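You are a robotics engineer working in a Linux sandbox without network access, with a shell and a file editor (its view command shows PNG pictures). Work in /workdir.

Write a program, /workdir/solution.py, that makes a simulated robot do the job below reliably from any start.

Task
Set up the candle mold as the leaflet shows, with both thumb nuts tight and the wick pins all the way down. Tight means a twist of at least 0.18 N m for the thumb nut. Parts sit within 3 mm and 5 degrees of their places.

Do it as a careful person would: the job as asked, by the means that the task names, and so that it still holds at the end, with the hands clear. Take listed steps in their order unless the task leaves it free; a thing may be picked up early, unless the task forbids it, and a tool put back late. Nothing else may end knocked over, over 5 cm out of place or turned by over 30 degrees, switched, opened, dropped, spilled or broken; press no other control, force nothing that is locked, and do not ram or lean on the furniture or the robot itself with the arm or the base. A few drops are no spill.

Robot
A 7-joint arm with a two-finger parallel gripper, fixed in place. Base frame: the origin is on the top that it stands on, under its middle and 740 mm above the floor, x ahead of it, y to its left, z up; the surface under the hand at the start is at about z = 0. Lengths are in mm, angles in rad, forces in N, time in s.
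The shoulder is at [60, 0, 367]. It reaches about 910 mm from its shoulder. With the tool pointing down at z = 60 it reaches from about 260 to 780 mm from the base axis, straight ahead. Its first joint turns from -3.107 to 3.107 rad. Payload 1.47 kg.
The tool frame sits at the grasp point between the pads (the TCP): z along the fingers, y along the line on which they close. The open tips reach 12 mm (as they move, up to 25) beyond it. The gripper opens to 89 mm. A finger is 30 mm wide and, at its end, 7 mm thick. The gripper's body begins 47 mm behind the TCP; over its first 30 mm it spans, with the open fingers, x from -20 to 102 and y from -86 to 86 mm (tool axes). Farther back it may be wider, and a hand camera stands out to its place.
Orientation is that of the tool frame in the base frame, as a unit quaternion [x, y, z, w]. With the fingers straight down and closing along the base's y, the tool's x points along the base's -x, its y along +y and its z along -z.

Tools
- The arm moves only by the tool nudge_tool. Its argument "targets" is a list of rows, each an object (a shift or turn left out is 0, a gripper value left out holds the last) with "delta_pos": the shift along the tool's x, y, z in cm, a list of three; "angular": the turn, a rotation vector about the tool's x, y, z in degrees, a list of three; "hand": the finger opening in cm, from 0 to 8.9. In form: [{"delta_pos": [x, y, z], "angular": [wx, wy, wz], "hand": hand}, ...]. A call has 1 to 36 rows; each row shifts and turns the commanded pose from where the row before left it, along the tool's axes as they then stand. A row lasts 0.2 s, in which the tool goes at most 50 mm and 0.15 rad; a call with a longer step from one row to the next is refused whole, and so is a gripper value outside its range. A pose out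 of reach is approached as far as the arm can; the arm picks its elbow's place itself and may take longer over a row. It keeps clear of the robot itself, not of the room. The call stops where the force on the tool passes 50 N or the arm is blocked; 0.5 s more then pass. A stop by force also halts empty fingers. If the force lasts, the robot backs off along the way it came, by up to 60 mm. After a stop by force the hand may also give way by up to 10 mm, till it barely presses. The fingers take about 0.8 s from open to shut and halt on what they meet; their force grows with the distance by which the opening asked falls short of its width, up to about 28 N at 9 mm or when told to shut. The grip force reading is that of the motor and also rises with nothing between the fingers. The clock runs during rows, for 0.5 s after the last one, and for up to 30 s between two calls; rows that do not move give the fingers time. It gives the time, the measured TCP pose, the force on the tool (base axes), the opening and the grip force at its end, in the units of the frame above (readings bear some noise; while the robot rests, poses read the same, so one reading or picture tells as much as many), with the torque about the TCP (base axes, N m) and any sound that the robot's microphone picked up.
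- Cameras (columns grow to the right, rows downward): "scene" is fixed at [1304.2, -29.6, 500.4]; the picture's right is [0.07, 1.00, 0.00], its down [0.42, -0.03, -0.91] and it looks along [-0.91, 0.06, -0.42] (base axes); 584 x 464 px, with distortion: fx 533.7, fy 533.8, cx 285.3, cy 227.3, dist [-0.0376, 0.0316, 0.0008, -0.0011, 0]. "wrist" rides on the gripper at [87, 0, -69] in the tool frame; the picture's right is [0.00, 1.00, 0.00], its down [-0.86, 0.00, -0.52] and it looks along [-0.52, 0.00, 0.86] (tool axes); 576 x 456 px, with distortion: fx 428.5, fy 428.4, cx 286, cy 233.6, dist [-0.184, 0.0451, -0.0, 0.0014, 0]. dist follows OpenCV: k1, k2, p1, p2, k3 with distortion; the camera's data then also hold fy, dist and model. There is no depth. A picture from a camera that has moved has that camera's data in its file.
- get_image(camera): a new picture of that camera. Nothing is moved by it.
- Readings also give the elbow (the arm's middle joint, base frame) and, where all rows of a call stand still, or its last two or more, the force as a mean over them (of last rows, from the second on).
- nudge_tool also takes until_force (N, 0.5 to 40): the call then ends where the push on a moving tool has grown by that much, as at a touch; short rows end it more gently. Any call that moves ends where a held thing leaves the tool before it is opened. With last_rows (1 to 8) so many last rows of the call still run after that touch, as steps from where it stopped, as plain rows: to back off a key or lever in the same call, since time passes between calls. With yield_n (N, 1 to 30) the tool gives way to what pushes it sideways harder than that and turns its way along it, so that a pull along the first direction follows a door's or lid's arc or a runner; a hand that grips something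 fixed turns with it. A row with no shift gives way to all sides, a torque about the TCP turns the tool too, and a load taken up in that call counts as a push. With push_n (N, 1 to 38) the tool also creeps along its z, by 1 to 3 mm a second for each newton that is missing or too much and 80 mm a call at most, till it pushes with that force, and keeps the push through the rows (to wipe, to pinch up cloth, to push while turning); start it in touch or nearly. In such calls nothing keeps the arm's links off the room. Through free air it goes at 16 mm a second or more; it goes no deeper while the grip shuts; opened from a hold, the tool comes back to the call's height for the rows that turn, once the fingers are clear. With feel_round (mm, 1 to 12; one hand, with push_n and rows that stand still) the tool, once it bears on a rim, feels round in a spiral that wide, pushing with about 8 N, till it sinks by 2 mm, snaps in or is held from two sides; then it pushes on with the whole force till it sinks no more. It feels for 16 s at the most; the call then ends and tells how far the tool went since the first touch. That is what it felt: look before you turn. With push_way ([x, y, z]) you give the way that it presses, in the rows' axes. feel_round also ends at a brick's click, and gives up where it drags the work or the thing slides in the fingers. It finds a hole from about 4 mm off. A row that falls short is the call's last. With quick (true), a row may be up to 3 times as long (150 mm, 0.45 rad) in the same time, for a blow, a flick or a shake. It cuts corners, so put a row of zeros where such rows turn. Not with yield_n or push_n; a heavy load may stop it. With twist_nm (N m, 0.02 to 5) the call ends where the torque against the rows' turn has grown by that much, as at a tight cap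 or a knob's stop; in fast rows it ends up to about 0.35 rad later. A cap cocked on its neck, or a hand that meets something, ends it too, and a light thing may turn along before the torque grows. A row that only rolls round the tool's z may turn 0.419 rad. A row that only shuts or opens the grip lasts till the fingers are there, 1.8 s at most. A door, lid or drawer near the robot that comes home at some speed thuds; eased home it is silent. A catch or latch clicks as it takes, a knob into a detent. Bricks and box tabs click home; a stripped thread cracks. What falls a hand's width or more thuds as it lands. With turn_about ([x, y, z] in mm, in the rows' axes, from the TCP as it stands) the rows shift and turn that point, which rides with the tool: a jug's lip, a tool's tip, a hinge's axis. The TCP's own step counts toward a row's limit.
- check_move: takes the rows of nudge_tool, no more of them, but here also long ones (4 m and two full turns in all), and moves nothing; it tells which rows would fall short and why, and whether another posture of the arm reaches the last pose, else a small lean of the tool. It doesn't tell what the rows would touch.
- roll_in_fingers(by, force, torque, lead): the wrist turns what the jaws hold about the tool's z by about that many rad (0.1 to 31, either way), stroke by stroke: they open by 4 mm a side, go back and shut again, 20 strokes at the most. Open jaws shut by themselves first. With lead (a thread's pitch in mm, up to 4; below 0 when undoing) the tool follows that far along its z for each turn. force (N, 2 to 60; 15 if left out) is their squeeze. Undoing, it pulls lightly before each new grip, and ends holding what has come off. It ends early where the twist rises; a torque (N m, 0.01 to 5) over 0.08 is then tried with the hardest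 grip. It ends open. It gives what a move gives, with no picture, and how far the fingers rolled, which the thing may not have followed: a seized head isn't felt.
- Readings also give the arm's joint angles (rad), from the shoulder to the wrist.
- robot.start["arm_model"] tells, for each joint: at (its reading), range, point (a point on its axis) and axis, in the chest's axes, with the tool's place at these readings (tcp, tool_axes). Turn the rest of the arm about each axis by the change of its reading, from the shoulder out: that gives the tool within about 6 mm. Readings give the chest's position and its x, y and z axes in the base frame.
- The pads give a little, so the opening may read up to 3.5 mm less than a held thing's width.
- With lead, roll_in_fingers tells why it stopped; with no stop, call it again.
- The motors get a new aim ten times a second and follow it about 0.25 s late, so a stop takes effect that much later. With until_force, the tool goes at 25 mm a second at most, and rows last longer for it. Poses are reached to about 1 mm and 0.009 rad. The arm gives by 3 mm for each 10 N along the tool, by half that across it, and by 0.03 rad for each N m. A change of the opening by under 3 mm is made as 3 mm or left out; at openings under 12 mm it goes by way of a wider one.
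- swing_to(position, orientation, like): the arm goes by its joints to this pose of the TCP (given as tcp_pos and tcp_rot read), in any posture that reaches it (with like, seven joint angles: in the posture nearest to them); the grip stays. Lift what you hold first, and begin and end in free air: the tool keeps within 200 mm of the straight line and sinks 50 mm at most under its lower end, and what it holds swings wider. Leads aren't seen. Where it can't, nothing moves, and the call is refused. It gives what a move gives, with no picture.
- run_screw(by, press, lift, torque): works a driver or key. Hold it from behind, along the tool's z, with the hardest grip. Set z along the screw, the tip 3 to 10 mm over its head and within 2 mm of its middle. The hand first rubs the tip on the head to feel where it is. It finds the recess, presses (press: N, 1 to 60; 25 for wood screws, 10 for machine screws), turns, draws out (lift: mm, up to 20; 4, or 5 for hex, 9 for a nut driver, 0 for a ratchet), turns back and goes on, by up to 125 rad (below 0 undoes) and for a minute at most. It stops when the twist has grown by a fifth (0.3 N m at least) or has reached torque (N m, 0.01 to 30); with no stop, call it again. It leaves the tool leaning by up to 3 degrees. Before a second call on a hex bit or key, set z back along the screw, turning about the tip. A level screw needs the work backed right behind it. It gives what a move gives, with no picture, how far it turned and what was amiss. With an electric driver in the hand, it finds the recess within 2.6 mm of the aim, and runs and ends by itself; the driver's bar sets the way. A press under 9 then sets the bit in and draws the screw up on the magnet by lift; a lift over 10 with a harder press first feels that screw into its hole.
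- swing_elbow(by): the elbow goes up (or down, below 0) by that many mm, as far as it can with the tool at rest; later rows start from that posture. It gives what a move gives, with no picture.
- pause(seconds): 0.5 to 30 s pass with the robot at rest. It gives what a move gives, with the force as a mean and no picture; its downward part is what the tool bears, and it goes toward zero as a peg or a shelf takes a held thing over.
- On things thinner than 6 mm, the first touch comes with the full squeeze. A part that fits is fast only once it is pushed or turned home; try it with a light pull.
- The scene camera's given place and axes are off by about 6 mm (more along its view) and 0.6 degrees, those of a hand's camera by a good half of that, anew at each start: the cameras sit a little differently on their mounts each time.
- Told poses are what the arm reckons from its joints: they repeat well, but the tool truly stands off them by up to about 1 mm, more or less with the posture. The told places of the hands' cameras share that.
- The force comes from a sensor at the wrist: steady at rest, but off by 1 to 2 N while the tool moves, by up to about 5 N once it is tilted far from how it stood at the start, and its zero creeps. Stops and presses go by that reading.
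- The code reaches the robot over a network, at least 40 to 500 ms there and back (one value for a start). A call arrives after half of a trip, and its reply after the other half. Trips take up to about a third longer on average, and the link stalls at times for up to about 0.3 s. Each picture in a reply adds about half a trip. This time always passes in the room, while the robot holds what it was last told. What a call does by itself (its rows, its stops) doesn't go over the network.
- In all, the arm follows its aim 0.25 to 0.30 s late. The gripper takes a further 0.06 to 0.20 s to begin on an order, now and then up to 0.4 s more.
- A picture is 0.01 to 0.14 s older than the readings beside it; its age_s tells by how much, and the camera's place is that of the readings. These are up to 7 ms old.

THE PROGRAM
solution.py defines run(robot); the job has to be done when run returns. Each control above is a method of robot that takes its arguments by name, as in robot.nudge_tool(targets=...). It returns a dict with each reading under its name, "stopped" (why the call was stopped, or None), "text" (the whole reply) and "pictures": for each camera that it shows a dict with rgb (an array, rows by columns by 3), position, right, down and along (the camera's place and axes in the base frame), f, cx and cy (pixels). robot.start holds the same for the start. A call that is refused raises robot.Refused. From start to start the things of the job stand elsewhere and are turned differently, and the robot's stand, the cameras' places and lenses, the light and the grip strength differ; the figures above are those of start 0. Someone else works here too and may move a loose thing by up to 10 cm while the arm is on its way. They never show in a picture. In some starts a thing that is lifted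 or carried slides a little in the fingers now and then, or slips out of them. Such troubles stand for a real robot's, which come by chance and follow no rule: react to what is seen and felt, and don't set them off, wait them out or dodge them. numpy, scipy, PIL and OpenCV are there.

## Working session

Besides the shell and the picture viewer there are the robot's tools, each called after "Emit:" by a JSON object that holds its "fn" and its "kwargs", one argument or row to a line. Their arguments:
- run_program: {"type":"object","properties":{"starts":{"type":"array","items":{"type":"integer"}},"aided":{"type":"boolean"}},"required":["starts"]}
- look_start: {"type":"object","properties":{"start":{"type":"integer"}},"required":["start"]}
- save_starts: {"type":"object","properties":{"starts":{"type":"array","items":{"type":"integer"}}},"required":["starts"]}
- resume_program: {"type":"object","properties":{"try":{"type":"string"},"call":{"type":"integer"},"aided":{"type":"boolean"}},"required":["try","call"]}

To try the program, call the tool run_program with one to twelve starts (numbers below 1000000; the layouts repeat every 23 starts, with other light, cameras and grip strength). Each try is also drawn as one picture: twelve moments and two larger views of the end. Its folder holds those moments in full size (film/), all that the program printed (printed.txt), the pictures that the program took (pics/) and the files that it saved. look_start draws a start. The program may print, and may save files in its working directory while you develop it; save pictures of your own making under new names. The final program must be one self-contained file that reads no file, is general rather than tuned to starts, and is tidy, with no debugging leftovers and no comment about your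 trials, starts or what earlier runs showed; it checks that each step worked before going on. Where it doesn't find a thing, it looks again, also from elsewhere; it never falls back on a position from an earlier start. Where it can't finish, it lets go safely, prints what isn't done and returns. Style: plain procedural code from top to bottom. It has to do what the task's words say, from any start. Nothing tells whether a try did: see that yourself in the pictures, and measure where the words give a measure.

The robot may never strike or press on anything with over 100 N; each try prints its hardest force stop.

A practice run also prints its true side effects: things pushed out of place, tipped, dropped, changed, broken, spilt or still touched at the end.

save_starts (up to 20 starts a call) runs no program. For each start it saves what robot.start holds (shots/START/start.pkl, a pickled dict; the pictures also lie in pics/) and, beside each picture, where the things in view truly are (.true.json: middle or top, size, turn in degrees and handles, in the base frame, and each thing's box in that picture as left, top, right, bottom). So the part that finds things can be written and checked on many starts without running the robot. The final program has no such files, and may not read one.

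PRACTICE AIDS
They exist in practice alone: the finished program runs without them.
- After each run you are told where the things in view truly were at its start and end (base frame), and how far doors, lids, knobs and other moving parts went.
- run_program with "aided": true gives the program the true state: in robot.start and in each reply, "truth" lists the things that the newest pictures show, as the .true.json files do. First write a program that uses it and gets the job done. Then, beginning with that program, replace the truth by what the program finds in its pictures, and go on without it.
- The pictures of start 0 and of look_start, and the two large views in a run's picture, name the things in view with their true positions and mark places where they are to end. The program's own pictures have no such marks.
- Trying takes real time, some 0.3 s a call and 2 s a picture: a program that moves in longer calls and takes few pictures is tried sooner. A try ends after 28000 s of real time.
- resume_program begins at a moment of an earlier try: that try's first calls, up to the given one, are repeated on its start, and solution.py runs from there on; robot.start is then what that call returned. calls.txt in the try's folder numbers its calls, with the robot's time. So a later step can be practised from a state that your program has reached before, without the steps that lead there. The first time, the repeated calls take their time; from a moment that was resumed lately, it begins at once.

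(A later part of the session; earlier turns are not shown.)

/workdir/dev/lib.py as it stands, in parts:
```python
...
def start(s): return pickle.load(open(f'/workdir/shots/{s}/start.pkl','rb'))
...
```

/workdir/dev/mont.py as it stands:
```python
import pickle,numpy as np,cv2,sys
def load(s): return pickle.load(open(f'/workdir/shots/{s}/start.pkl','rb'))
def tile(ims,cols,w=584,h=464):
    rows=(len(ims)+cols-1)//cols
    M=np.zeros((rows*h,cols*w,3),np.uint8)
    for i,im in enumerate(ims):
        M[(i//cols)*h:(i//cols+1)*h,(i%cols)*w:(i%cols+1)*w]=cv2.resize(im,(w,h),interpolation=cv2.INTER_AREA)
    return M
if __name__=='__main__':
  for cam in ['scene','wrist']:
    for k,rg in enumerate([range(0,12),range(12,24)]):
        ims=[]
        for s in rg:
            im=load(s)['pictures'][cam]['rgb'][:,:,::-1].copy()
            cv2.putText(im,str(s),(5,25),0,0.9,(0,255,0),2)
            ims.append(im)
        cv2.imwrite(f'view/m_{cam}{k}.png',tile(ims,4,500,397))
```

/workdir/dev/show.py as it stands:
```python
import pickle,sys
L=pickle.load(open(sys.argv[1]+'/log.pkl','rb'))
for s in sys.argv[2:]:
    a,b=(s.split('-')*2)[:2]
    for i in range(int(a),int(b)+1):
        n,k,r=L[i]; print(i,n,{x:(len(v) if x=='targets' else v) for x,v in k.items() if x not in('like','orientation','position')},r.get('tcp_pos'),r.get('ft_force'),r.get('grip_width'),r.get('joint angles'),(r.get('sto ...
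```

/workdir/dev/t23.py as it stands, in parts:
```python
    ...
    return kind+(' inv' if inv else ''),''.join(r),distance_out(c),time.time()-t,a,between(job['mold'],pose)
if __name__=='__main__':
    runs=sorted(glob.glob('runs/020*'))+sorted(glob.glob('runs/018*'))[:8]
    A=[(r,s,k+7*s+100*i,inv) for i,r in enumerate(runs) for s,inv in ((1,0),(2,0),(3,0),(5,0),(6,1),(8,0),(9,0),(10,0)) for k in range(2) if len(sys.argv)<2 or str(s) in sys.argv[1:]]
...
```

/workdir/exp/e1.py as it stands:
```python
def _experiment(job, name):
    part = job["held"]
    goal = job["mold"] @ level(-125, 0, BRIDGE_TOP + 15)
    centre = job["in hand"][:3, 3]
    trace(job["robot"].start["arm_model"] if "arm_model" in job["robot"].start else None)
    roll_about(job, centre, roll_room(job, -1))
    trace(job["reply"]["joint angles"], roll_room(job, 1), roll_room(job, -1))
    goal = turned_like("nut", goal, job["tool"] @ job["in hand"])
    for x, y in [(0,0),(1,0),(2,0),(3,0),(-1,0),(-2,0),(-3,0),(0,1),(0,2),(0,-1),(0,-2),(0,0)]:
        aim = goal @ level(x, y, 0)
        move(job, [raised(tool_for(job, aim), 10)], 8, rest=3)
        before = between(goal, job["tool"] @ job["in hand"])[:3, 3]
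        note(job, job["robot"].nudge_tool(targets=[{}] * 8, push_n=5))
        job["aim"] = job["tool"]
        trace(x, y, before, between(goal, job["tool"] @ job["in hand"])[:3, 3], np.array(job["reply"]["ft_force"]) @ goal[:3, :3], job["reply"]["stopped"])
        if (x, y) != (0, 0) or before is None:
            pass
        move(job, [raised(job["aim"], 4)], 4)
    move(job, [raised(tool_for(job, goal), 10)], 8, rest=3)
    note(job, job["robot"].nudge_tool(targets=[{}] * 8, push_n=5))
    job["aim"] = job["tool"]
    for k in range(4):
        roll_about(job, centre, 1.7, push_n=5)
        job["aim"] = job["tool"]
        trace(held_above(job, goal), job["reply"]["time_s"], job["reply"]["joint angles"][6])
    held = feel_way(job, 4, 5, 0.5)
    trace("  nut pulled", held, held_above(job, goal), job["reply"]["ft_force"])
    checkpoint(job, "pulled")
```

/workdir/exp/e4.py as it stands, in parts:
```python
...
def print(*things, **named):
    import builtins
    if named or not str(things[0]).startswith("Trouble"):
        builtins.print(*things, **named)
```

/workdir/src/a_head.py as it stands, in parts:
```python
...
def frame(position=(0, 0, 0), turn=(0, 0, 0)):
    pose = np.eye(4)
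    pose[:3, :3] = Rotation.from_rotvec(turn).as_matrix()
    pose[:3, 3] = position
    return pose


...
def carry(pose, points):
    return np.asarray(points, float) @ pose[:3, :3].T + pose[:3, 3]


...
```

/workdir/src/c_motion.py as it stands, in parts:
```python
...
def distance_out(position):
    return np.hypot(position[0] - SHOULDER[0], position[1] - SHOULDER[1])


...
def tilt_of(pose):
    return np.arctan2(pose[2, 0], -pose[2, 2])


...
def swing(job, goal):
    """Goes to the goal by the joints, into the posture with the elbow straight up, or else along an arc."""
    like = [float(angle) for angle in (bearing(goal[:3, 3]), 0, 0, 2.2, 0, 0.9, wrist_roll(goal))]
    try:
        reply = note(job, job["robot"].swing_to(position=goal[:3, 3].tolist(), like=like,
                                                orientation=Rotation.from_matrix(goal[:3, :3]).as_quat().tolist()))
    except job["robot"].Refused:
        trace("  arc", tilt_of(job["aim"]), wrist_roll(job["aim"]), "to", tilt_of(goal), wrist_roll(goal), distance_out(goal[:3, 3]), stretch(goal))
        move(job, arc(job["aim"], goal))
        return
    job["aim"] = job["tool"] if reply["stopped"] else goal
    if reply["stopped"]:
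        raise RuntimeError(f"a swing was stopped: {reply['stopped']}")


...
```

```bash
cd /workdir && awk -F'[][]' '$2>=40 && $2<=100' runs/025_start12/trace.txt | cut -c1-200; echo; echo --- 14;  grep -n "nut" runs/025_start14/trace.txt | head -30 | cut -c1-200; python3 - <<'EOF'
import sys; sys.path.insert(0,'/workdir/dev')
from lib import *
for f in sorted(glob.glob('runs/025_start14/job_*.pkl'),key=lambda f:int(f.split('_')[-1][:-4]))[:8]:
    c,n,j=pickle.load(open(f,'rb')); print(c,n,[None if p['pose'] is None else p['pose'][:3,3].round() for p in j['parts'][4:6]],j['leaflet'])
EOF
```

```text
[43]   in hand 0.86
[47]   in hand 0.92
[47]   seat 0 0 0.65 [-1.0, -0.5, 0.9]
[51]   confirm round tube [ 0.76 -0.04  1.23] 0.65 fit 1.00 1.00
[51] == 2 t 102.20
[51]   plan square tube 0.10 tilt -0.00 0.00 at [ 0.    0.   -9.95] rolls 0.20 -0.47
[54]   check every row is in reach
[55]   seen [-0.2  -0.16  0.  ] [ 0.  0. -0.]
[60]   gripped 46.80 moved [ 0.1  -1.1   0.55] fit 0.85
[62] !! a move was stopped: stopped in row 4: the held thing left the tool; the commanded pose is now the measured one
[66]   confirm square tube [-1.15  2.33 -0.31] -1.15 fit 0.18 1.00
[79]   hint square tube [366.13 625.99  27.07] 1.00
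[83]   close look 1 square tube [366.13 625.99  23.5 ] 0.00
[86]   close look 2 square tube [366.13 625.99  23.5 ] 0.89 [365.92 625.7   24.44] [0.4  0.92 0.  ]
[86]   plan square tube inf
[86]   plan square tube inf
[86]   plan square tube 0.17 tilt 0.00 -0.00 at [-11.04   0.02 -33.  ] rolls -0.04 -0.32
[89]   check every row is in reach
[93]   gripped fallen 46.80 [ 0.08 -0.3  -0.69] [1.096, 1.243, 0.037, 0.93, -0.038, 0.969, -0.026]
[99] ## dropped square tube 2 6 [([399.0, 544.0, 24.0], 90)]
[99] !! test drop

--- 14
8:[29]   found first nut [612.84 -55.78] 0.80
10:[71]   hint second nut [620.53 -82.26  -3.35] 0.73
11:[75]   close look 1 second nut [620.53 -82.26  13.5 ] 0.00
12:[78]   close look 2 second nut [620.53 -82.26  13.5 ] 0.53 [612.5  -52.2    5.19] [ 0.11 -0.48  0.87]
13:[81]   close look 3 second nut [620.53 -82.26  13.5 ] 0.37 [610.57 -55.8   14.08] [ 0.69  0.25 -0.68]
104:[366]   plan first nut 0.61 tilt -0.00 0.00 at [ 0.    0.   12.32] rolls -0.11 -0.11
111:[385]   nut turned [1.48 0.18 6.24] [-2.9, 5.0, 3.5] None
112:[386]   nut pulled True 6.23 [-1.6, 3.3, 0.7]
113:[390]   nut at [ 0.45 -0.85] 5.05 0.95
115:[393]   nut at [-0.59  0.92] -2.47 0.18
116:[406]   hint second nut [ 760.74 -303.04   -0.81] 0.64
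117:[410]   close look 1 second nut [ 760.74 -303.04   13.5 ] 0.00
118:[413]   close look 2 second nut [ 760.74 -303.04   13.5 ] 0.30 [ 725.06 -282.79   54.44] [-0.6  -0.61 -0.52]
119:[416]   close look 3 second nut [ 760.74 -303.04   13.5 ] 0.35 [ 727.69 -280.81   54.48] [ 0.7   0.71 -0.03]
120:[416]   hint second nut [ 734.31 -199.07    8.87] 0.63
121:[420]   close look 1 second nut [ 734.31 -199.07   13.5 ] 0.00
122:[423]   close look 2 second nut [ 734.31 -199.07   13.5 ] 0.36 [ 744.58 -239.53   52.48] [-0.58 -0.58  0.57]
123:[426]   close look 3 second nut [ 734.31 -199.07   13.5 ] 0.38 [ 691.44 -182.41   36.98] [-0.71 -0.7   0.09]
124:[426]   hint second nut [272.68 -27.94   5.6 ] 0.63
125:[430]   close look 1 second nut [272.68 -27.94  13.5 ] 0.00
126:[433]   close look 2 second nut [272.68 -27.94  13.5 ] 0.00
127:[436]   close look 3 second nut [272.68 -27.94  13.5 ] 0.00
128:[436]   hint second nut [ 773.54 -252.02   13.35] 0.62
129:[440]   close look 1 second nut [ 773.54 -252.02   13.5 ] 0.00
130:[443]   close look 2 second nut [ 773.54 -252.02   13.5 ] 0.40 [ 746.66 -227.99   45.05] [-0.65 -0.64  0.41]
131:[446]   close look 3 second nut [ 773.54 -252.02   13.5 ] 0.36 [ 744.86 -231.68   53.87] [-0.71 -0.71  0.04]
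132:[464]   hint second nut [ 634.68 -177.67    1.1 ] 0.60
133:[468]   close look 1 second nut [ 634.68 -177.67   13.5 ] 0.00
134:[471]   close look 2 second nut [ 634.68 -177.67   13.5 ] 0.39 [ 638.01 -224.99   43.13] [0.67 0.67 0.33]
135:[474]   close look 3 second nut [ 634.68 -177.67   13.5 ] 0.36 [ 665.8  -186.09   31.72] [ 0.63  0.62 -0.47]
81 1 [array([612., -56.,  15.]), None] (array([378.51, 267.09,   0.  ]), array([650.51, -20.91,   0.  ]))
103 2 [array([612., -56.,  15.]), None] (array([378.51, 267.09,   0.  ]), array([650.51, -20.91,   0.  ]))
181 3 [array([613., -55.,  15.]), None] (array([378.51, 267.09,   0.  ]), array([650.51, -20.91,   0.  ]))
309 4 [array([612., -56.,  15.]), None] (array([378.51, 267.09,   0.  ]), array([650.51, -20.91,   0.  ]))
366 5 [array([613., -56.,  15.]), None] (array([378.51, 267.09,   0.  ]), array([650.51, -20.91,   0.  ]))
390 6 [array([366.,  49., 116.]), None] (array([378.51, 267.09,   0.  ]), array([650.51, -20.91,   0.  ]))
946 8 [array([366.,  49., 116.]), array([2000., 2000.,  100.])] (array([378.51, 267.09,   0.  ]), array([650.51, -20.91,   0.  ]))
972 9 [array([366.,  49., 116.]), array([2000., 2000.,  100.])] (array([378.51, 267.09,   0.  ]), array([650.51, -20.91,   0.  ]))
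```

```bash
cd /workdir && python3 - <<'EOF'
import sys; sys.path.insert(0,'/workdir/dev')
from lib import *
out=[]
for run in sorted(glob.glob('runs/018*')+glob.glob('runs/02[0345]*')):
    f=sorted(glob.glob(run+'/job_*.pkl'))
    if not f: continue
    c,n,j=pickle.load(open(f[0],'rb'))
    a,b=[carry(np.linalg.inv(j['mold']),p)[:2].round().astype(int).tolist() for p in j['leaflet']]
    out.append(f"{int(run.split('start')[1])%23}:{a}{b}{np.linalg.norm(np.subtract(a,b)):.0f}")
print('  '.join(out))
EOF
awk -F'[][]' '$2>=100 && $2<=345' runs/025_start12/trace.txt | grep -v "check every\|inf$\|close look 1" | cut -c1-190
```

```text
0:[-240, 188][180, 236]423  1:[-195, 218][190, 189]386  10:[-123, 177][297, 211]421  11:[-208, 184][212, 196]420  12:[-229, 223][191, 205]420  17:[-201, 203][215, 237]417  18:[-288, 176][132, 236]424  19:[-309, 167][123, 180]432  4:[-308, 159][112, 188]421  6:[-183, 232][241, 215]424  7:[-107, 220][317, 235]424  9:[-196, 216][228, 236]424  11:[-208, 184][212, 196]420  15:[-187, 173][225, 219]415  21:[-304, 204][116, 160]422  22:[-264, 212][164, 212]428  1:[-209, 221][189, 190]399  4:[-308, 159][112, 188]421  6:[-176, 224][240, 220]416  7:[-107, 220][305, 231]412  10:[-120, 176][296, 212]418  13:[-264, 220][156, 224]420  18:[-288, 175][132, 236]424  9:[-191, 217][229, 235]420  8:[-256, 240][164, 236]420  11:[-207, 185][213, 195]420  10:[-124, 176][296, 212]422  3:[-233, 211][187, 225]420  5:[-124, 212][300, 164]427  6:[-179, 229][241, 215]420  1:[-195, 218][190, 189]386  12:[-229, 223][191, 205]420  14:[-272, 164][124, 153]396  17:[-200, 204][216, 236]417  19:[-308, 168][124, 180]432  2:[-294, 159][32, 195]328  22:[-264, 212][164, 212]428  7:[-107, 220][317, 235]424
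[103]   confirm square tube [-1.19  2.44 -0.47] 0.01 fit 0.18 1.00
[116]   hint square tube [398.58 541.12  21.89] 1.00
[123]   close look 2 square tube [398.58 541.12  23.5 ] 0.87 [398.95 544.09  24.45] [ 0.39  0.92 -0.01]
[123]   plan square tube 0.08 tilt 0.00 0.01 at [-11.03   0.03 -33.07] rolls -0.15 -0.38
[130]   gripped fallen 46.80 [-0.45  0.01 -0.58] [0.998, 1.002, 0.021, 1.395, -0.024, 0.744, -0.14]
[136]   put down 0.80 tilt 0.00 roll -0.38 at [435.5  404.78  23.5 ] [0.38 0.92 0.  ] [0.798, 0.698, 0.003, 2.002, -0.007, 0.436, -0.37]
[146]   close look 2 square tube [422.87 374.29  23.5 ] 0.85 [424.25 374.8   24.29] [ 0.39  0.92 -0.  ]
[146]   plan square tube 2.57 tilt -0.55 1.02 at [ -7.32   0.03 -23.83] rolls -0.37 1.54
[153]   gripped fallen 46.80 [ 0.2   1.54 -0.2 ] [0.944, 1.1, -0.108, 1.215, -0.061, 1.36, -0.276]
[159]   put down 1.96 tilt 1.02 roll 1.54 at [422.64 324.29  66.  ] [0. 0. 1.] [1.583, 1.0, -0.524, 1.836, -0.606, 0.946, 2.47]
[162]   plan square tube 0.08 tilt 0.00 0.00 at [ 0.    0.   -9.95] rolls -0.05 -0.47
[166]   seen [-0.12 -0.25  0.  ] [ 0.    0.   -0.01]
[171]   gripped 46.80 moved [ 0.38 -0.84  0.19] fit 0.91
[174] !! a swing was stopped: the held thing left the tool; the commanded pose is now the measured one
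[178]   confirm square tube [-1.17  2.23  0.  ] -0.73 fit 0.16 1.00
[191]   hint square tube [463.26 509.2   26.14] 0.84
[198]   close look 2 square tube [463.26 509.2   23.5 ] 0.87 [463.79 509.19  25.  ] [-0.63  0.78 -0.01]
[198]   plan square tube 3.28 tilt -0.55 1.03 at [ -7.38  -0.02 -23.87] rolls -1.33 -1.52
[205]   gripped fallen 46.80 [ 1.17 -1.05  1.08] [1.265, 1.323, -0.4, 0.902, -0.12, 1.189, -1.077]
[210]   put down 22.05 tilt 1.02 roll -1.52 at [ 23.8  576.14  66.  ] [0. 0. 1.] [1.073, 1.07, 0.298, 1.461, 0.777, 1.157, -2.389]
[226]   found square tube [ 22.87 578.96] 86.14
[226]   plan square tube 0.09 tilt -0.00 0.00 at [ 0.    0.   -9.95] rolls 0.13 -0.47
[230]   seen [-1.   -1.07  0.  ] [-0. -0. -0.]
[235]   gripped 46.80 moved [ 0.4  -0.27  0.35] fit 0.90
[240]   in hand 0.31
[240]   slid? [-0.42  0.2  -3.08] [-0.96 -6.48  2.59] 0.93
[244]   in hand 0.72
[244]   seat 0 0 0.97 [-0.9, -0.3, 0.7]
[248]   confirm square tube [ 0.23 -0.34  0.81] -0.07 fit 1.00 1.00
[248] == 3 t 517.50
[248]   plan hexagonal tube 0.14 tilt -0.00 0.00 at [  0.     0.   -10.23] rolls -0.37 -0.55
[252]   seen [-0.59 -0.27  0.  ] [ 0.  0. -0.]
[257]   gripped 49.10 moved [ 0.22 -0.34  0.8 ] fit 1.00
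[263] ## dropped hexagonal tube 6 10 [([176.0, 503.0, 25.0], 90)]
[263] !! test drop
[267]   confirm hexagonal tube [ 2.7   1.17 -0.47] -0.07 fit 0.17 1.00
[280]   hint hexagonal tube [175.13 502.73  26.61] 0.81
[287]   close look 2 hexagonal tube [175.13 502.73  24.5 ] 0.84 [176.41 502.39  25.08] [-0.06  1.   -0.  ]
[287]   plan hexagonal tube 1.29 tilt -0.00 -0.00 at [ -6.45   3.74 -33.02] rolls -1.86 0.06
[292] !! the hand met something on its way to the hexagonal tube
[297]   confirm hexagonal tube [ 2.42  0.82 -0.99] 0.20 fit 0.13 1.00
[310]   hint hexagonal tube [175.42 502.13  26.47] 0.81
[317]   close look 2 hexagonal tube [175.42 502.13  24.5 ] 0.86 [176.31 501.76  24.98] [-0.06  1.   -0.  ]
[317]   plan hexagonal tube 6.49 tilt -0.42 1.15 at [ -6.06   3.52 -40.56] rolls 2.85 1.54
[324]   gripped fallen 56.50 [-0.06 -1.44  0.37] [0.836, 0.791, 0.613, 2.255, 0.874, -0.332, 1.82]
[330]   put down 3.26 tilt 1.15 roll 1.54 at [172.76 350.44   0.  ] [ 0. -0. -1.] [1.798, 0.812, -0.005, 2.112, -1.011, 1.253, 2.937]
[333]   plan hexagonal tube 0.09 tilt -0.00 0.00 at [  0.     0.   -10.23] rolls -0.04 -0.55
[337]   seen [-0.29  0.38 -0.  ] [ 0. -0. -0.]
[342]   gripped 48.70 moved [ 0.07 -0.51  0.13] fit 0.98
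```

```bash
cd /workdir && cat > dev/t29.py <<'EOF'
from lib import *
M=start(0)['arm_model']
if len(sys.argv)==1: print({k:(v if k!='joints' else v[:1]) for k,v in M.items()})
J=M['joints']
def fk(q):
    T=np.eye(4); T[:3,:3]=np.array(M['tool_axes']).T; T[:3,3]=M['tcp']
    for j,a in reversed(list(zip(J,q))):
        T=frame(j['point'])@frame(turn=np.array(j['axis'])*(a-j['at']))@frame(-np.array(j['point']))@T
    return frame((0,0,367))@T
if __name__=='__main__':
    L=pickle.load(open('runs/025_start12/log.pkl','rb')); last=None
    for i,(n,a,r) in enumerate(L):
        t=[x['centre'] for x in r.get('truth',[]) if x['name'].startswith('round')]
        if t and (last is None or np.abs(np.subtract(t,last)).max()>3): print(i,t); last=t
    rows=[]
    for f in sorted(glob.glob('runs/02[0345]*/log.pkl')):
        L=pickle.load(open(f,'rb')); q=None
        for i,(n,a,r) in enumerate(L):
            if 'joint angles' not in r: continue
            if n=='swing_to' and q is not None:
                P=[fk(x) for x in np.linspace(q,r['joint angles'],15)]; z=[p[2,3] for p in P]
                rows.append((min(z[0],z[-1])-min(z),min(z),f[5:-8],i,round(tilt_of(P[0]),2),round(tilt_of(P[-1]),2),r['grip_width'],r['time_s']-t0))
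            q=r['joint angles']; t0=r['time_s']
    rows.sort(key=lambda r:r[1]); print(len(rows))
    for r in rows[:25]: print([round(float(x),1) if isinstance(x,float) else x for x in r])
    print([r for r in rows if r[2]=='025_start12' and 204<r[3]<210],[r for r in rows if r[2]=='024_start10' and 96<r[3]<99])
EOF
python3 dev/t29.py;  python3 dev/show.py runs/025_start12 204-210 | cut -c1-220
```

```text
{'at': [-1.68477, -0.91089, 1.13534, 2.15217, 0.80041, 1.5125, 2.31745], 'range': [[-3.05433, 3.05433], [-2.02458, 2.05949], [-3.05433, 3.05433], [-0.05236, 3.15905], [-3.05433, 3.05433], [-1.65806, 3.10669], [-3.05433, 3.05433]], 'point': [[60.0, 0.0, 0.0], [60.0, 0.0, 0.0], [86.3, 230.0, 179.7], [132.1, 211.1, 197.2], [407.5, -4.1, 231.1], [407.5, -4.1, 231.1], [459.2, -59.8, 134.2]], 'axis': [[0.0, 0.0, 1.0], [0.9935, -0.1137, 0.0], [0.0898, 0.7849, 0.6131], [0.4823, 0.5043, -0.7163], [0.679, -0.7319, -0.0582], [0.7331, 0.6801, 0.0002], [0.0002, 0.0, -1.0]], 'slides': [False, False, False, False, False, False, False], 'tcp': [459.2, -59.8, -15.6], 'tool_axes': [[-1.0, -0.0012, -0.0002], [-0.0012, 1.0, 0.0], [0.0002, 0.0, -1.0]]}
204 nudge_tool {'targets': 1} [459.2, 515.3, 33.4] [-0.2, 0.6, 0.0] 46.8 [1.265, 1.323, -0.4, 0.902, -0.12, 1.189, -1.077]  
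205 nudge_tool {'targets': 3} [459.1, 514.8, 53.2] [-0.2, 0.5, -1.3] 46.8 [1.274, 1.271, -0.4, 0.942, -0.127, 1.199, -1.086]  
206 nudge_tool {'targets': 4} [459.0, 515.8, 179.7] [-0.3, 0.7, -0.7] 46.8 [1.292, 1.044, -0.405, 0.993, -0.171, 1.356, -1.152]  
207 swing_to {} [32.7, 576.1, 178.0] [-1.2, 1.0, -1.0] 46.8 [1.044, 0.813, 0.319, 1.573, 0.792, 1.251, -2.278]  
208 nudge_tool {'targets': 4} [32.9, 576.1, 151.9] [-0.4, 0.8, -0.9] 46.8 [1.047, 0.869, 0.319, 1.557, 0.785, 1.223, -2.304]  
209 nudge_tool {'targets': 25, 'until_force': 4} [33.9, 575.6, 64.2] [-0.5, 1.2, -1.0] 46.8 [1.073, 1.07, 0.298, 1.461, 0.777, 1.157, -2.389] stopped in row 24: the force on the tool changed by as much  
210 nudge_tool {'targets': 1} [34.1, 575.8, 64.4] [-0.5, 0.8, -0.4] 61.1 [1.073, 1.07, 0.298, 1.459, 0.777, 1.157, -2.389]  Traceback (most recent call last):
  File "/workdir/dev/t29.py", line 4, in <module>
    J=M['joints']
      ~^^^^^^^^^^
KeyError: 'joints'
```

```bash
cd /workdir && python3 - <<'EOF'
s=open('dev/t29.py').read()
s=s.replace("if len(sys.argv)==1: print({k:(v if k!='joints' else v[:1]) for k,v in M.items()})\nJ=M['joints']","J=[dict(at=a,point=p,axis=x) for a,p,x in zip(M['at'],M['point'],M['axis'])]")
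open('dev/t29.py','w').write(s)
EOF
python3 dev/t29.py
```

```text
0 [[304.0, 722.0, 33.0]]
38 [[305.0, 722.0, 52.0]]
39 [[305.0, 722.0, 169.0]]
40 [[293.0, 522.0, 169.0]]
41 [[293.0, 522.0, 82.0]]
43 [[293.0, 522.0, 66.0]]
44 [[293.0, 522.0, 55.0]]
45 [[293.0, 522.0, 49.0]]
207 [[168.0, 556.0, 33.0]]
259 [[169.0, 563.0, 33.0]]
1921
[136.6, 28.9, '024_start6', 214, 1.2, -0.0, 37.3, 3.1]
[111.5, 54.7, '025_start19', 111, 1.0, 0.0, 62.8, 2.8]
[91.2, 74.7, '025_start17', 130, 1.0, -0.0, 61.2, 3.0]
[75.1, 86.1, '024_start10', 373, -0.4, 1.1, 24.7, 3.5]
[70.7, 90.6, '025_start12', 326, -0.4, 1.1, 56.5, 3.2]
[61.6, 104.0, '020_start15', 271, 0.0, 0.0, 37.2, 2.6]
[71.0, 106.8, '025_start12', 207, -0.6, 1.0, 46.8, 3.3]
[48.9, 112.5, '025_start19', 557, 1.1, -0.4, 25.0, 4.0]
[38.4, 122.2, '024_start6', 183, 1.1, -0.4, 24.8, 4.1]
[40.6, 124.8, '025_start19', 548, -0.0, 1.1, 37.1, 4.4]
[33.6, 127.2, '025_start2', 399, 1.1, -0.4, 25.0, 4.0]
[37.4, 128.0, '024_start10', 380, 1.1, -0.0, 37.2, 3.9]
[50.2, 128.1, '025_start19', 235, -0.6, 1.0, 56.6, 3.5]
[36.2, 129.3, '024_start5', 300, 1.1, -0.0, 37.2, 4.2]
[30.5, 130.7, '025_start14', 280, -0.6, 1.0, 56.4, 3.5]
[35.1, 130.8, '024_start6', 174, -0.0, 1.1, 37.3, 4.5]
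[29.8, 131.0, '023_start100', 265, 1.1, -0.4, 24.8, 4.2]
[33.9, 131.8, '025_start2', 390, 0.0, 1.1, 37.8, 4.3]
[33.2, 132.4, '025_start12', 162, 1.0, -0.0, 61.1, 3.8]
[33.1, 132.4, '025_start22', 133, 1.0, -0.0, 61.2, 3.3]
[30.1, 135.2, '023_start100', 298, 1.0, 0.0, 37.3, 3.6]
[29.8, 136.3, '024_start5', 259, -0.0, 1.1, 37.2, 5.2]
[27.1, 139.0, '025_start1', 206, 1.0, 0.0, 70.7, 3.8]
[26.2, 139.1, '024_start3', 398, 1.0, -0.0, 29.6, 3.4]
[26.1, 140.2, '025_start14', 287, 1.0, -0.0, 70.4, 3.7]
[(np.float64(71.03548036167825), np.float64(106.81113822212365), '025_start12', 207, np.float64(-0.55), np.float64(1.02), 46.8, 3.3000000000000114)] [(np.float64(0.0), np.float64(176.06356543943764), '024_start10', 97, np.float64(0.3), np.float64(0.3), 46.8, 3.0999999999999943)]
```

```bash
cd /workdir && cat > dev/t30.py <<'EOF'
from t29 import *
rows=[]
for f in sorted(glob.glob('runs/018*/log.pkl')+glob.glob('runs/02[0345]*/log.pkl')):
    L=pickle.load(open(f,'rb')); q=None
    for i,(n,a,r) in enumerate(L):
        if 'joint angles' not in r: continue
        if n=='swing_to' and q is not None and i>4:
            P=[fk(x) for x in np.linspace(q,r['joint angles'],15)]; z=[p[2,3] for p in P]
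            rows.append((min(z[0],z[-1])-min(z),min(z),f[5:-8],i,tilt_of(P[0]),tilt_of(P[-1]),np.arccos(np.clip(P[0][:3,2]@P[-1][:3,2],-1,1)),distance_out(P[0][:3,3]),distance_out(P[-1][:3,3]),q[2],r['joint angles'][2],q[4],r['joint angles'][4],r['grip_width']))
        q=r['joint angles']
R=[r for r in rows if max(r[4],r[5])<0.7 and min(r[4],r[5])>-0.5]
print(len(R),np.percentile([r[0] for r in R],[50,90,99,100]))
R.sort(key=lambda r:-r[0])
for r in R[:22]: print([round(float(x),1) if isinstance(x,float) else x for x in r])
EOF
python3 dev/t30.py
```

```text
2282 [ 0.    0.69  9.09 61.65]
[61.6, 104.0, '020_start15', 271, 0.0, 0.0, 0.0, 650.8, 417.2, -1.4, 0.0, 1.3, 0.0, 37.2]
[25.7, 146.0, '024_start10', 719, 0.3, 0.3, 0.6, 521.3, 460.2, 0.5, -0.5, -0.1, 0.5, 3.6]
[25.5, 140.3, '018_start7', 206, -0.0, 0.0, 0.0, 485.2, 714.9, 1.1, 0.1, -0.7, -0.1, 37.2]
[20.6, 144.8, '018_start11', 223, 0.0, 0.0, 0.0, 506.9, 334.9, 0.9, 0.1, -0.6, 0.0, 37.8]
[20.0, 145.4, '018_start17', 291, -0.0, -0.0, 0.0, 506.4, 334.3, 0.9, 0.0, -0.6, 0.0, 37.2]
[19.6, 171.3, '025_start1', 112, 0.5, -0.4, 0.9, 519.1, 564.6, -0.0, -0.0, -0.0, -0.1, 88.8]
[14.9, 152.3, '020_start11', 153, 0.5, 0.5, 0.5, 719.8, 609.8, -0.5, -0.3, -0.0, 0.7, 25.9]
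[14.8, 153.3, '018_start11', 173, 0.5, 0.5, 0.5, 720.1, 609.7, -0.6, -0.3, -0.0, 0.7, 25.3]
[14.1, 223.8, '024_start3', 302, -0.1, 0.5, 0.7, 387.1, 533.3, 0.1, 0.7, 0.0, -0.7, 12.0]
[11.2, 232.3, '024_start5', 487, -0.2, 0.3, 0.5, 484.4, 467.5, 0.5, -0.0, -0.1, 0.0, 12.0]
[10.4, 165.0, '024_start10', 250, 0.5, 0.0, 0.5, 679.7, 679.5, -0.3, 0.0, 0.7, -0.0, 88.8]
[10.2, 155.4, '020_start11', 162, 0.5, 0.0, 0.5, 608.6, 621.9, -0.3, 0.0, 0.7, 0.0, 38.1]
[9.8, 166.5, '024_start10', 246, -0.0, 0.5, 0.5, 680.2, 679.2, -0.0, -0.3, 0.0, 0.7, 88.8]
[9.8, 165.9, '024_start10', 256, -0.0, 0.5, 0.5, 680.4, 688.6, -0.0, -0.3, 0.0, 0.6, 88.8]
[9.7, 156.4, '018_start11', 182, 0.5, -0.0, 0.5, 610.3, 621.7, -0.2, 0.0, 0.7, 0.0, 38.4]
[9.6, 166.6, '025_start14', 78, 0.5, -0.0, 0.5, 527.5, 530.0, -0.0, 0.0, -0.1, -0.0, 88.7]
[9.6, 166.2, '025_start14', 75, 0.0, 0.5, 0.5, 588.0, 526.9, -0.0, -0.0, 0.0, -0.1, 88.7]
[9.5, 157.5, '025_start17', 264, 0.3, 0.3, 0.2, 726.4, 474.2, -0.2, 0.6, -0.1, -0.4, 26.4]
[9.3, 215.9, '024_start5', 522, -0.2, 0.3, 0.4, 499.9, 525.5, 0.2, -0.4, 0.1, 0.2, 15.6]
[9.2, 166.4, '025_start19', 443, -0.0, 0.5, 0.5, 593.4, 533.2, -0.0, -0.0, 0.0, -0.0, 88.9]
[9.1, 166.8, '024_start10', 311, 0.0, 0.5, 0.5, 680.2, 679.6, -0.0, -0.3, 0.0, 0.7, 88.8]
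[9.1, 156.4, '023_start100', 17, -0.0, 0.5, 0.5, 531.9, 644.7, -0.9, 0.4, 0.6, -0.2, 88.8]
```

```bash
cd /workdir && grep -v "check every\|inf$\|close look 1\|confirm\|hint\|found" runs/025_start22/trace.txt | cut -c1-150 | sed -n 2,70p; echo; awk -F'[][]' '($2>=230 && $2<=292)||($2>=405 && $2<=426)||($2>=600 && $2<=628)' runs/025_start2/trace.txt | grep -v "check every\|inf$\|close look 1\|confirm\|hint\|found" | cut -c1-150; echo; awk -F'[][]' '($2>=195 && $2<=216)||($2>=360 && $2<=440)' runs/025_start1/trace.txt | grep -v "check every\|inf$\|close look 1\|confirm\|hint\|found" | cut -c1-150
```

```text
[29] == 0 t 43.30
[29]   plan bridge 2.34 tilt -0.00 0.00 at [ 0.    0.   13.35] rolls 0.34 0.62
[29] == 1 t 43.30
[29]   plan round tube 0.02 tilt -0.00 0.00 at [  0.     0.   -10.38] rolls 0.09 -0.05
[33]   seen [-0.05  0.1   0.  ] [ 0.  0. -0.]
[38]   gripped 49.80 moved [0.4  0.39 0.67] fit 0.95
[40] !! a move was stopped: stopped in row 4: the held thing left the tool; the commanded pose is now the measured one
[57]   plan round tube 0.03 tilt -0.00 0.00 at [  0.     0.   -10.38] rolls 0.16 -0.05
[61]   seen [-0.25 -0.2   0.  ] [ 0.  0. -0.]
[66]   gripped 49.00 moved [ 0.73 -0.14  0.92] fit 0.98
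[71]   in hand 0.16
[71]   slid? [-0.85  0.08 -5.37] [ 0.22 15.46 -0.07] 0.99
[76]   in hand 0.98
[76]   seat 0 0 1.06 [-0.3, -0.6, 0.0]
[80] == 2 t 135.40
[80]   plan square tube 1.21 tilt -0.00 0.00 at [ 0.    0.   -9.95] rolls 0.61 0.62
[84]   seen [ 0.52 -0.27  0.  ] [-0.  0. -0.]
[89]   gripped 46.70 moved [ 0.54 -0.69  0.63] fit 0.94
[91] !! a move was stopped: stopped in row 4: the held thing left the tool; the commanded pose is now the measured one
[92] !! a move was stopped: stopped in row 1: the held thing left the tool; the commanded pose is now the measured one
[116]   close look 2 square tube [127.88 255.    23.5 ] 0.89 [129.91 258.08  24.07] [-0.09  1.   -0.01]
[116]   plan square tube 2.95 tilt -0.55 1.03 at [ -7.38  -0.03 -23.88] rolls -0.35 1.58
[123]   gripped fallen 46.70 [0.25 2.08 0.51] [1.335, 0.501, 0.059, 2.417, -0.246, 0.771, -0.044]
[126]   arc -0.55 -0.35 to 1.03 1.58 565.46 535.00
[130]   put down 3.07 tilt 1.03 roll 1.59 at [625.46  -1.76  66.  ] [0. 0. 1.] [0.7, 1.178, -0.492, 1.428, -0.525, 1.115, 2.318]
[133]   plan square tube 0.09 tilt 0.00 0.00 at [ 0.    0.   -9.95] rolls -0.00 0.62
[137]   seen [-0.02  2.69  0.  ] [0.   0.   0.01]
[142]   gripped 46.70 moved [0.51 0.22 0.72] fit 1.00
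[147]   in hand 1.00
[151]   in hand 0.99
[151]   seat 0 0 0.82 [-0.6, -0.5, 0.2]
[155] == 3 t 266.20
[155]   plan hexagonal tube 0.15 tilt -0.00 0.00 at [  0.     0.   -10.23] rolls -0.46 0.53
[159]   seen [ 0.18 -0.45  0.  ] [-0.  0. -0.]
[164]   gripped 48.60 moved [-0.18 -0.68  0.5 ] fit 0.98
[170] ## dropped hexagonal tube 12 18 [([676.0, 404.0, 25.0], 90)]
[170] !! test drop
[194]   close look 2 hexagonal tube [676.74 403.99  24.5 ] 0.81 [676.99 404.25  25.  ] [-0.5   0.87 -0.  ]
[194]   plan hexagonal tube 1.31 tilt 0.30 0.30 at [ -2.14   8.19 -33.01] rolls 0.06 -0.00
[201]   gripped fallen 65.70 [-0.17 -0.34  1.36] [0.579, 1.166, 0.003, 1.196, -0.042, 0.482, 0.093]
[207]   put down 5.14 tilt 0.30 roll -0.00 at [650.46  31.23  24.5 ] [0. 1. 0.] [0.201, 0.785, -0.141, 1.965, 0.606, 0.115, -0.476]
[217]   close look 2 hexagonal tube [650.46  -1.77  24.5 ] 0.77 [646.69  -1.01  25.28] [-0.    1.   -0.01]
[217]   plan hexagonal tube 2.74 tilt -0.55 1.01 at [ -5.15   2.98 -41.42] rolls 1.55 1.58
[224]   gripped fallen 56.20 [0.39 0.99 1.11] [-0.251, 0.953, 0.094, 1.548, 0.627, 0.862, 0.906]
[226] !! a move was stopped: stopped in row 4: the held thing left the tool; the commanded pose is now the measured one
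[251]   close look 2 hexagonal tube [514.64 255.44  24.5 ] 0.34 [517.64 248.63  33.06] [-1.   -0.    0.01]
[254]   close look 3 hexagonal tube [514.64 255.44  24.5 ] 0.28 [512.46 267.16  28.06] [1.   0.01 0.01]
[279]   close look 2 hexagonal tube [531.24 -92.32  24.5 ] 0.88 [531.7  -92.15  25.1 ] [ 0.87  0.49 -0.  ]
[279]   plan hexagonal tube 2.71 tilt -0.55 1.02 at [ -5.23   3.03 -24.64] rolls -0.70 1.58
[286]   gripped fallen 56.20 [-1.09 -0.69  1.39] [0.098, 0.899, -0.19, 1.63, -0.154, 1.096, -0.469]
[289] !! a swing was stopped: the held thing left the tool; the commanded pose is now the measured one
[313]   close look 2 hexagonal tube [616.33  71.98  24.5 ] 0.85 [615.99  73.22  25.05] [-0.54  0.84 -0.  ]
[313]   plan hexagonal tube 2.77 tilt -0.55 1.02 at [ -5.16   3.   -41.41] rolls 1.12 -1.59
[320]   gripped fallen 56.20 [-0.71  0.74  1.04] [-0.328, 1.059, 0.393, 1.414, 0.106, 1.047, 0.866]
[325]   put down 18.82 tilt 1.02 roll -1.59 at [625.46  -1.76   0.  ] [ 0. -0. -1.] [-0.497, 1.072, 0.215, 1.436, 0.798, 1.232, -2.442]
[341]   plan hexagonal tube 0.12 tilt -0.00 0.00 at [  0.     0.   -10.23] rolls -0.24 0.53
[345]   seen [-0.15  0.11  0.  ] [0. 0. 0.]
[350]   gripped 48.60 moved [0.75 0.32 0.72] fit 0.99
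[353] !! a swing was stopped: the held thing left the tool; the commanded pose is now the measured one
[354] ## FAILED hexagonal tube
[354] == 4 t 600.30
[354] == 5 t 600.30
[354] == 6 t 600.30
[354] == 7 t 600.30
[354] == 8 t 600.30
[354] == 9 t 600.30
[354] == 10 t 600.30
[354] == 11 t 600.30

[230]   in hand 0.76
[235]   in hand 0.82
[235]   seat 0 0 1.14 [-0.8, -0.2, 0.6]
[239] == 5 t 397.80
[239]   plan first nut 0.60 tilt -0.00 0.00 at [ 0.    0.   12.32] rolls -0.05 0.09
[243]   seen [ 0.24  0.33 -0.  ] [ 0. -0.  0.]
[248]   gripped 25.30 moved [-0.36 -0.45  0.24] fit 0.90
[250] !! a move was stopped: stopped in row 4: the held thing left the tool; the commanded pose is now the measured one
[255]   nut at [0. 0.] 5.60 0.00
[275]   close look 2 first nut [ 446.38 -176.74   13.5 ] 0.38 [ 444.83 -193.72   30.15] [ 0.6   0.59 -0.55]
[278]   close look 3 first nut [ 446.38 -176.74   13.5 ] 0.87 [ 448.68 -180.23   12.41] [-0.63 -0.59  0.51]
[278]   plan first nut 4.35 tilt 0.80 -0.24 at [-7.13  0.25 13.75] rolls -1.22 0.09
[285]   gripped fallen 25.30 [1.43 1.04 0.04] [-1.012, 0.667, 0.253, 2.267, 1.292, 0.674, -2.782]
[288] !! a swing was stopped: the held thing left the tool; the commanded pose is now the measured one
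[413]   close look 2 second nut [ 405.94 -408.84   13.5 ] 0.76 [ 405.38 -409.99   12.69] [-0.92  0.4  -0.01]
[413]   plan second nut 5.04 tilt -0.55 1.03 at [-17.73   0.     6.35] rolls 2.67 -1.55
[420]   gripped fallen 25.00 [-0.54 -0.08 -1.01] [-1.676, 0.974, 0.826, 2.244, 0.686, -0.389, 1.585]
[423]   arc -0.55 2.67 to 1.03 -1.59 558.70 533.78
[424] !! a move was stopped: stopped in row 12: the held thing left the tool; the commanded pose is now the measured one
[603]   gripped fallen 3.80 [ 1.24 -0.44  1.24] [-0.232, 1.152, 0.094, 1.091, 0.028, 1.183, 0.377]
[609]   put down -2.02 tilt -0.30 roll 0.39 at [ 418.34 -308.38    8.  ] [-0.38  0.92  0.  ] [-0.881, 0.974, 0.07, 1.442, 0.063, 1.007, 0.302]
[619]   close look 2 second pin [ 423.31 -320.39    8.  ] 0.76 [ 419.52 -322.01    8.79] [-0.39  0.92 -0.01]
[619]   plan second pin 4.07 tilt -0.42 1.16 at [-21.47  -0.16 -10.99] rolls -2.70 -1.43
[626]   gripped fallen 16.00 [ 0.65 -0.63 -1.03] [-0.541, 0.674, -0.267, 2.112, -1.981, 0.012, -0.714]
[627] !! a move was stopped: stopped in row 6: the held thing left the tool; the commanded pose is now the measured one

[197]   gripped fallen 56.30 [-0.63 -1.18  0.4 ] [0.962, 1.164, -0.267, 1.15, -0.18, 1.215, -0.77]
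[203]   put down -0.46 tilt 1.01 roll 1.58 at [491.17 249.48  66.  ] [0. 0. 1.] [1.262, 1.005, -0.431, 1.747, -0.637, 1.021, 2.484]
[206]   plan hexagonal tube 0.10 tilt 0.00 0.00 at [  0.     0.   -10.23] rolls -0.00 -0.64
[210]   seen [-1.01 -0.48  0.  ] [0. 0. 0.]
[214] !! the fingers did not close on the hexagonal tube
[216]   plan hexagonal tube 0.10 tilt -0.00 0.00 at [  0.     0.   -10.23] rolls -0.00 -0.64
[366]   close look 2 first pin [410.43 -49.24   8.  ] 0.60 [418.28 -51.39   9.68] [ 0.83 -0.55 -0.01]
[366]   plan first pin 3.99 tilt 0.00 0.01 at [-20.02   0.06 -97.17] rolls 0.57 -0.22
[373] !! the fingers did not close on the first pin
[398]   close look 2 first pin [410.12 -47.43   8.  ] 0.58 [418.58 -49.9    9.41] [ 0.84 -0.54 -0.  ]
[398]   plan first pin 4.01 tilt 0.00 0.00 at [-20.02   0.05 -97.09] rolls 0.56 -0.22
[405] !! the fingers did not close on the first pin
[430]   close look 2 first pin [404.15 -53.44   8.  ] 0.74 [413.5  -56.04   9.93] [ 0.8  -0.59  0.07]
[430]   plan first pin 3.17 tilt -0.00 -0.07 at [-20.28   0.04 -79.68] rolls 0.58 -0.21
[437]   gripped fallen 4.00 [-0.39 -0.1  -0.72] [-0.101, 0.396, -0.033, 2.782, -0.337, -0.038, 0.834]
```

```bash
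cd /workdir; ls; wc -l src/*.py; cat build.sh
```

```text
__pycache__
build.sh
dev
exp
fallback_final_022.py
pics
runs
shots
solution.py
src
start0
view
  215 src/a_head.py
  414 src/b_vision.py
  169 src/c_motion.py
  343 src/d_world.py
  420 src/e_steps.py
   59 src/y_run.py
   78 src/z_dev.py
 1698 total
#!/bin/bash
# ./build.sh [final | JOB.pkl [EXPERIMENT.py]]
cd /workdir
if [ "$1" = final ]; then cat src/[a-y]_*.py | grep -v '^ *trace(' | grep -v '^ *checkpoint(' > solution.py
else
  cat src/[a-z]_*.py > solution.py
  [ -n "$1" ] && echo "_RESUME = '$(base64 -w0 $1)'" >> solution.py
  [ -n "$2" ] && cat $2 >> solution.py
fi
python3 -m py_compile solution.py && wc -l solution.py
```

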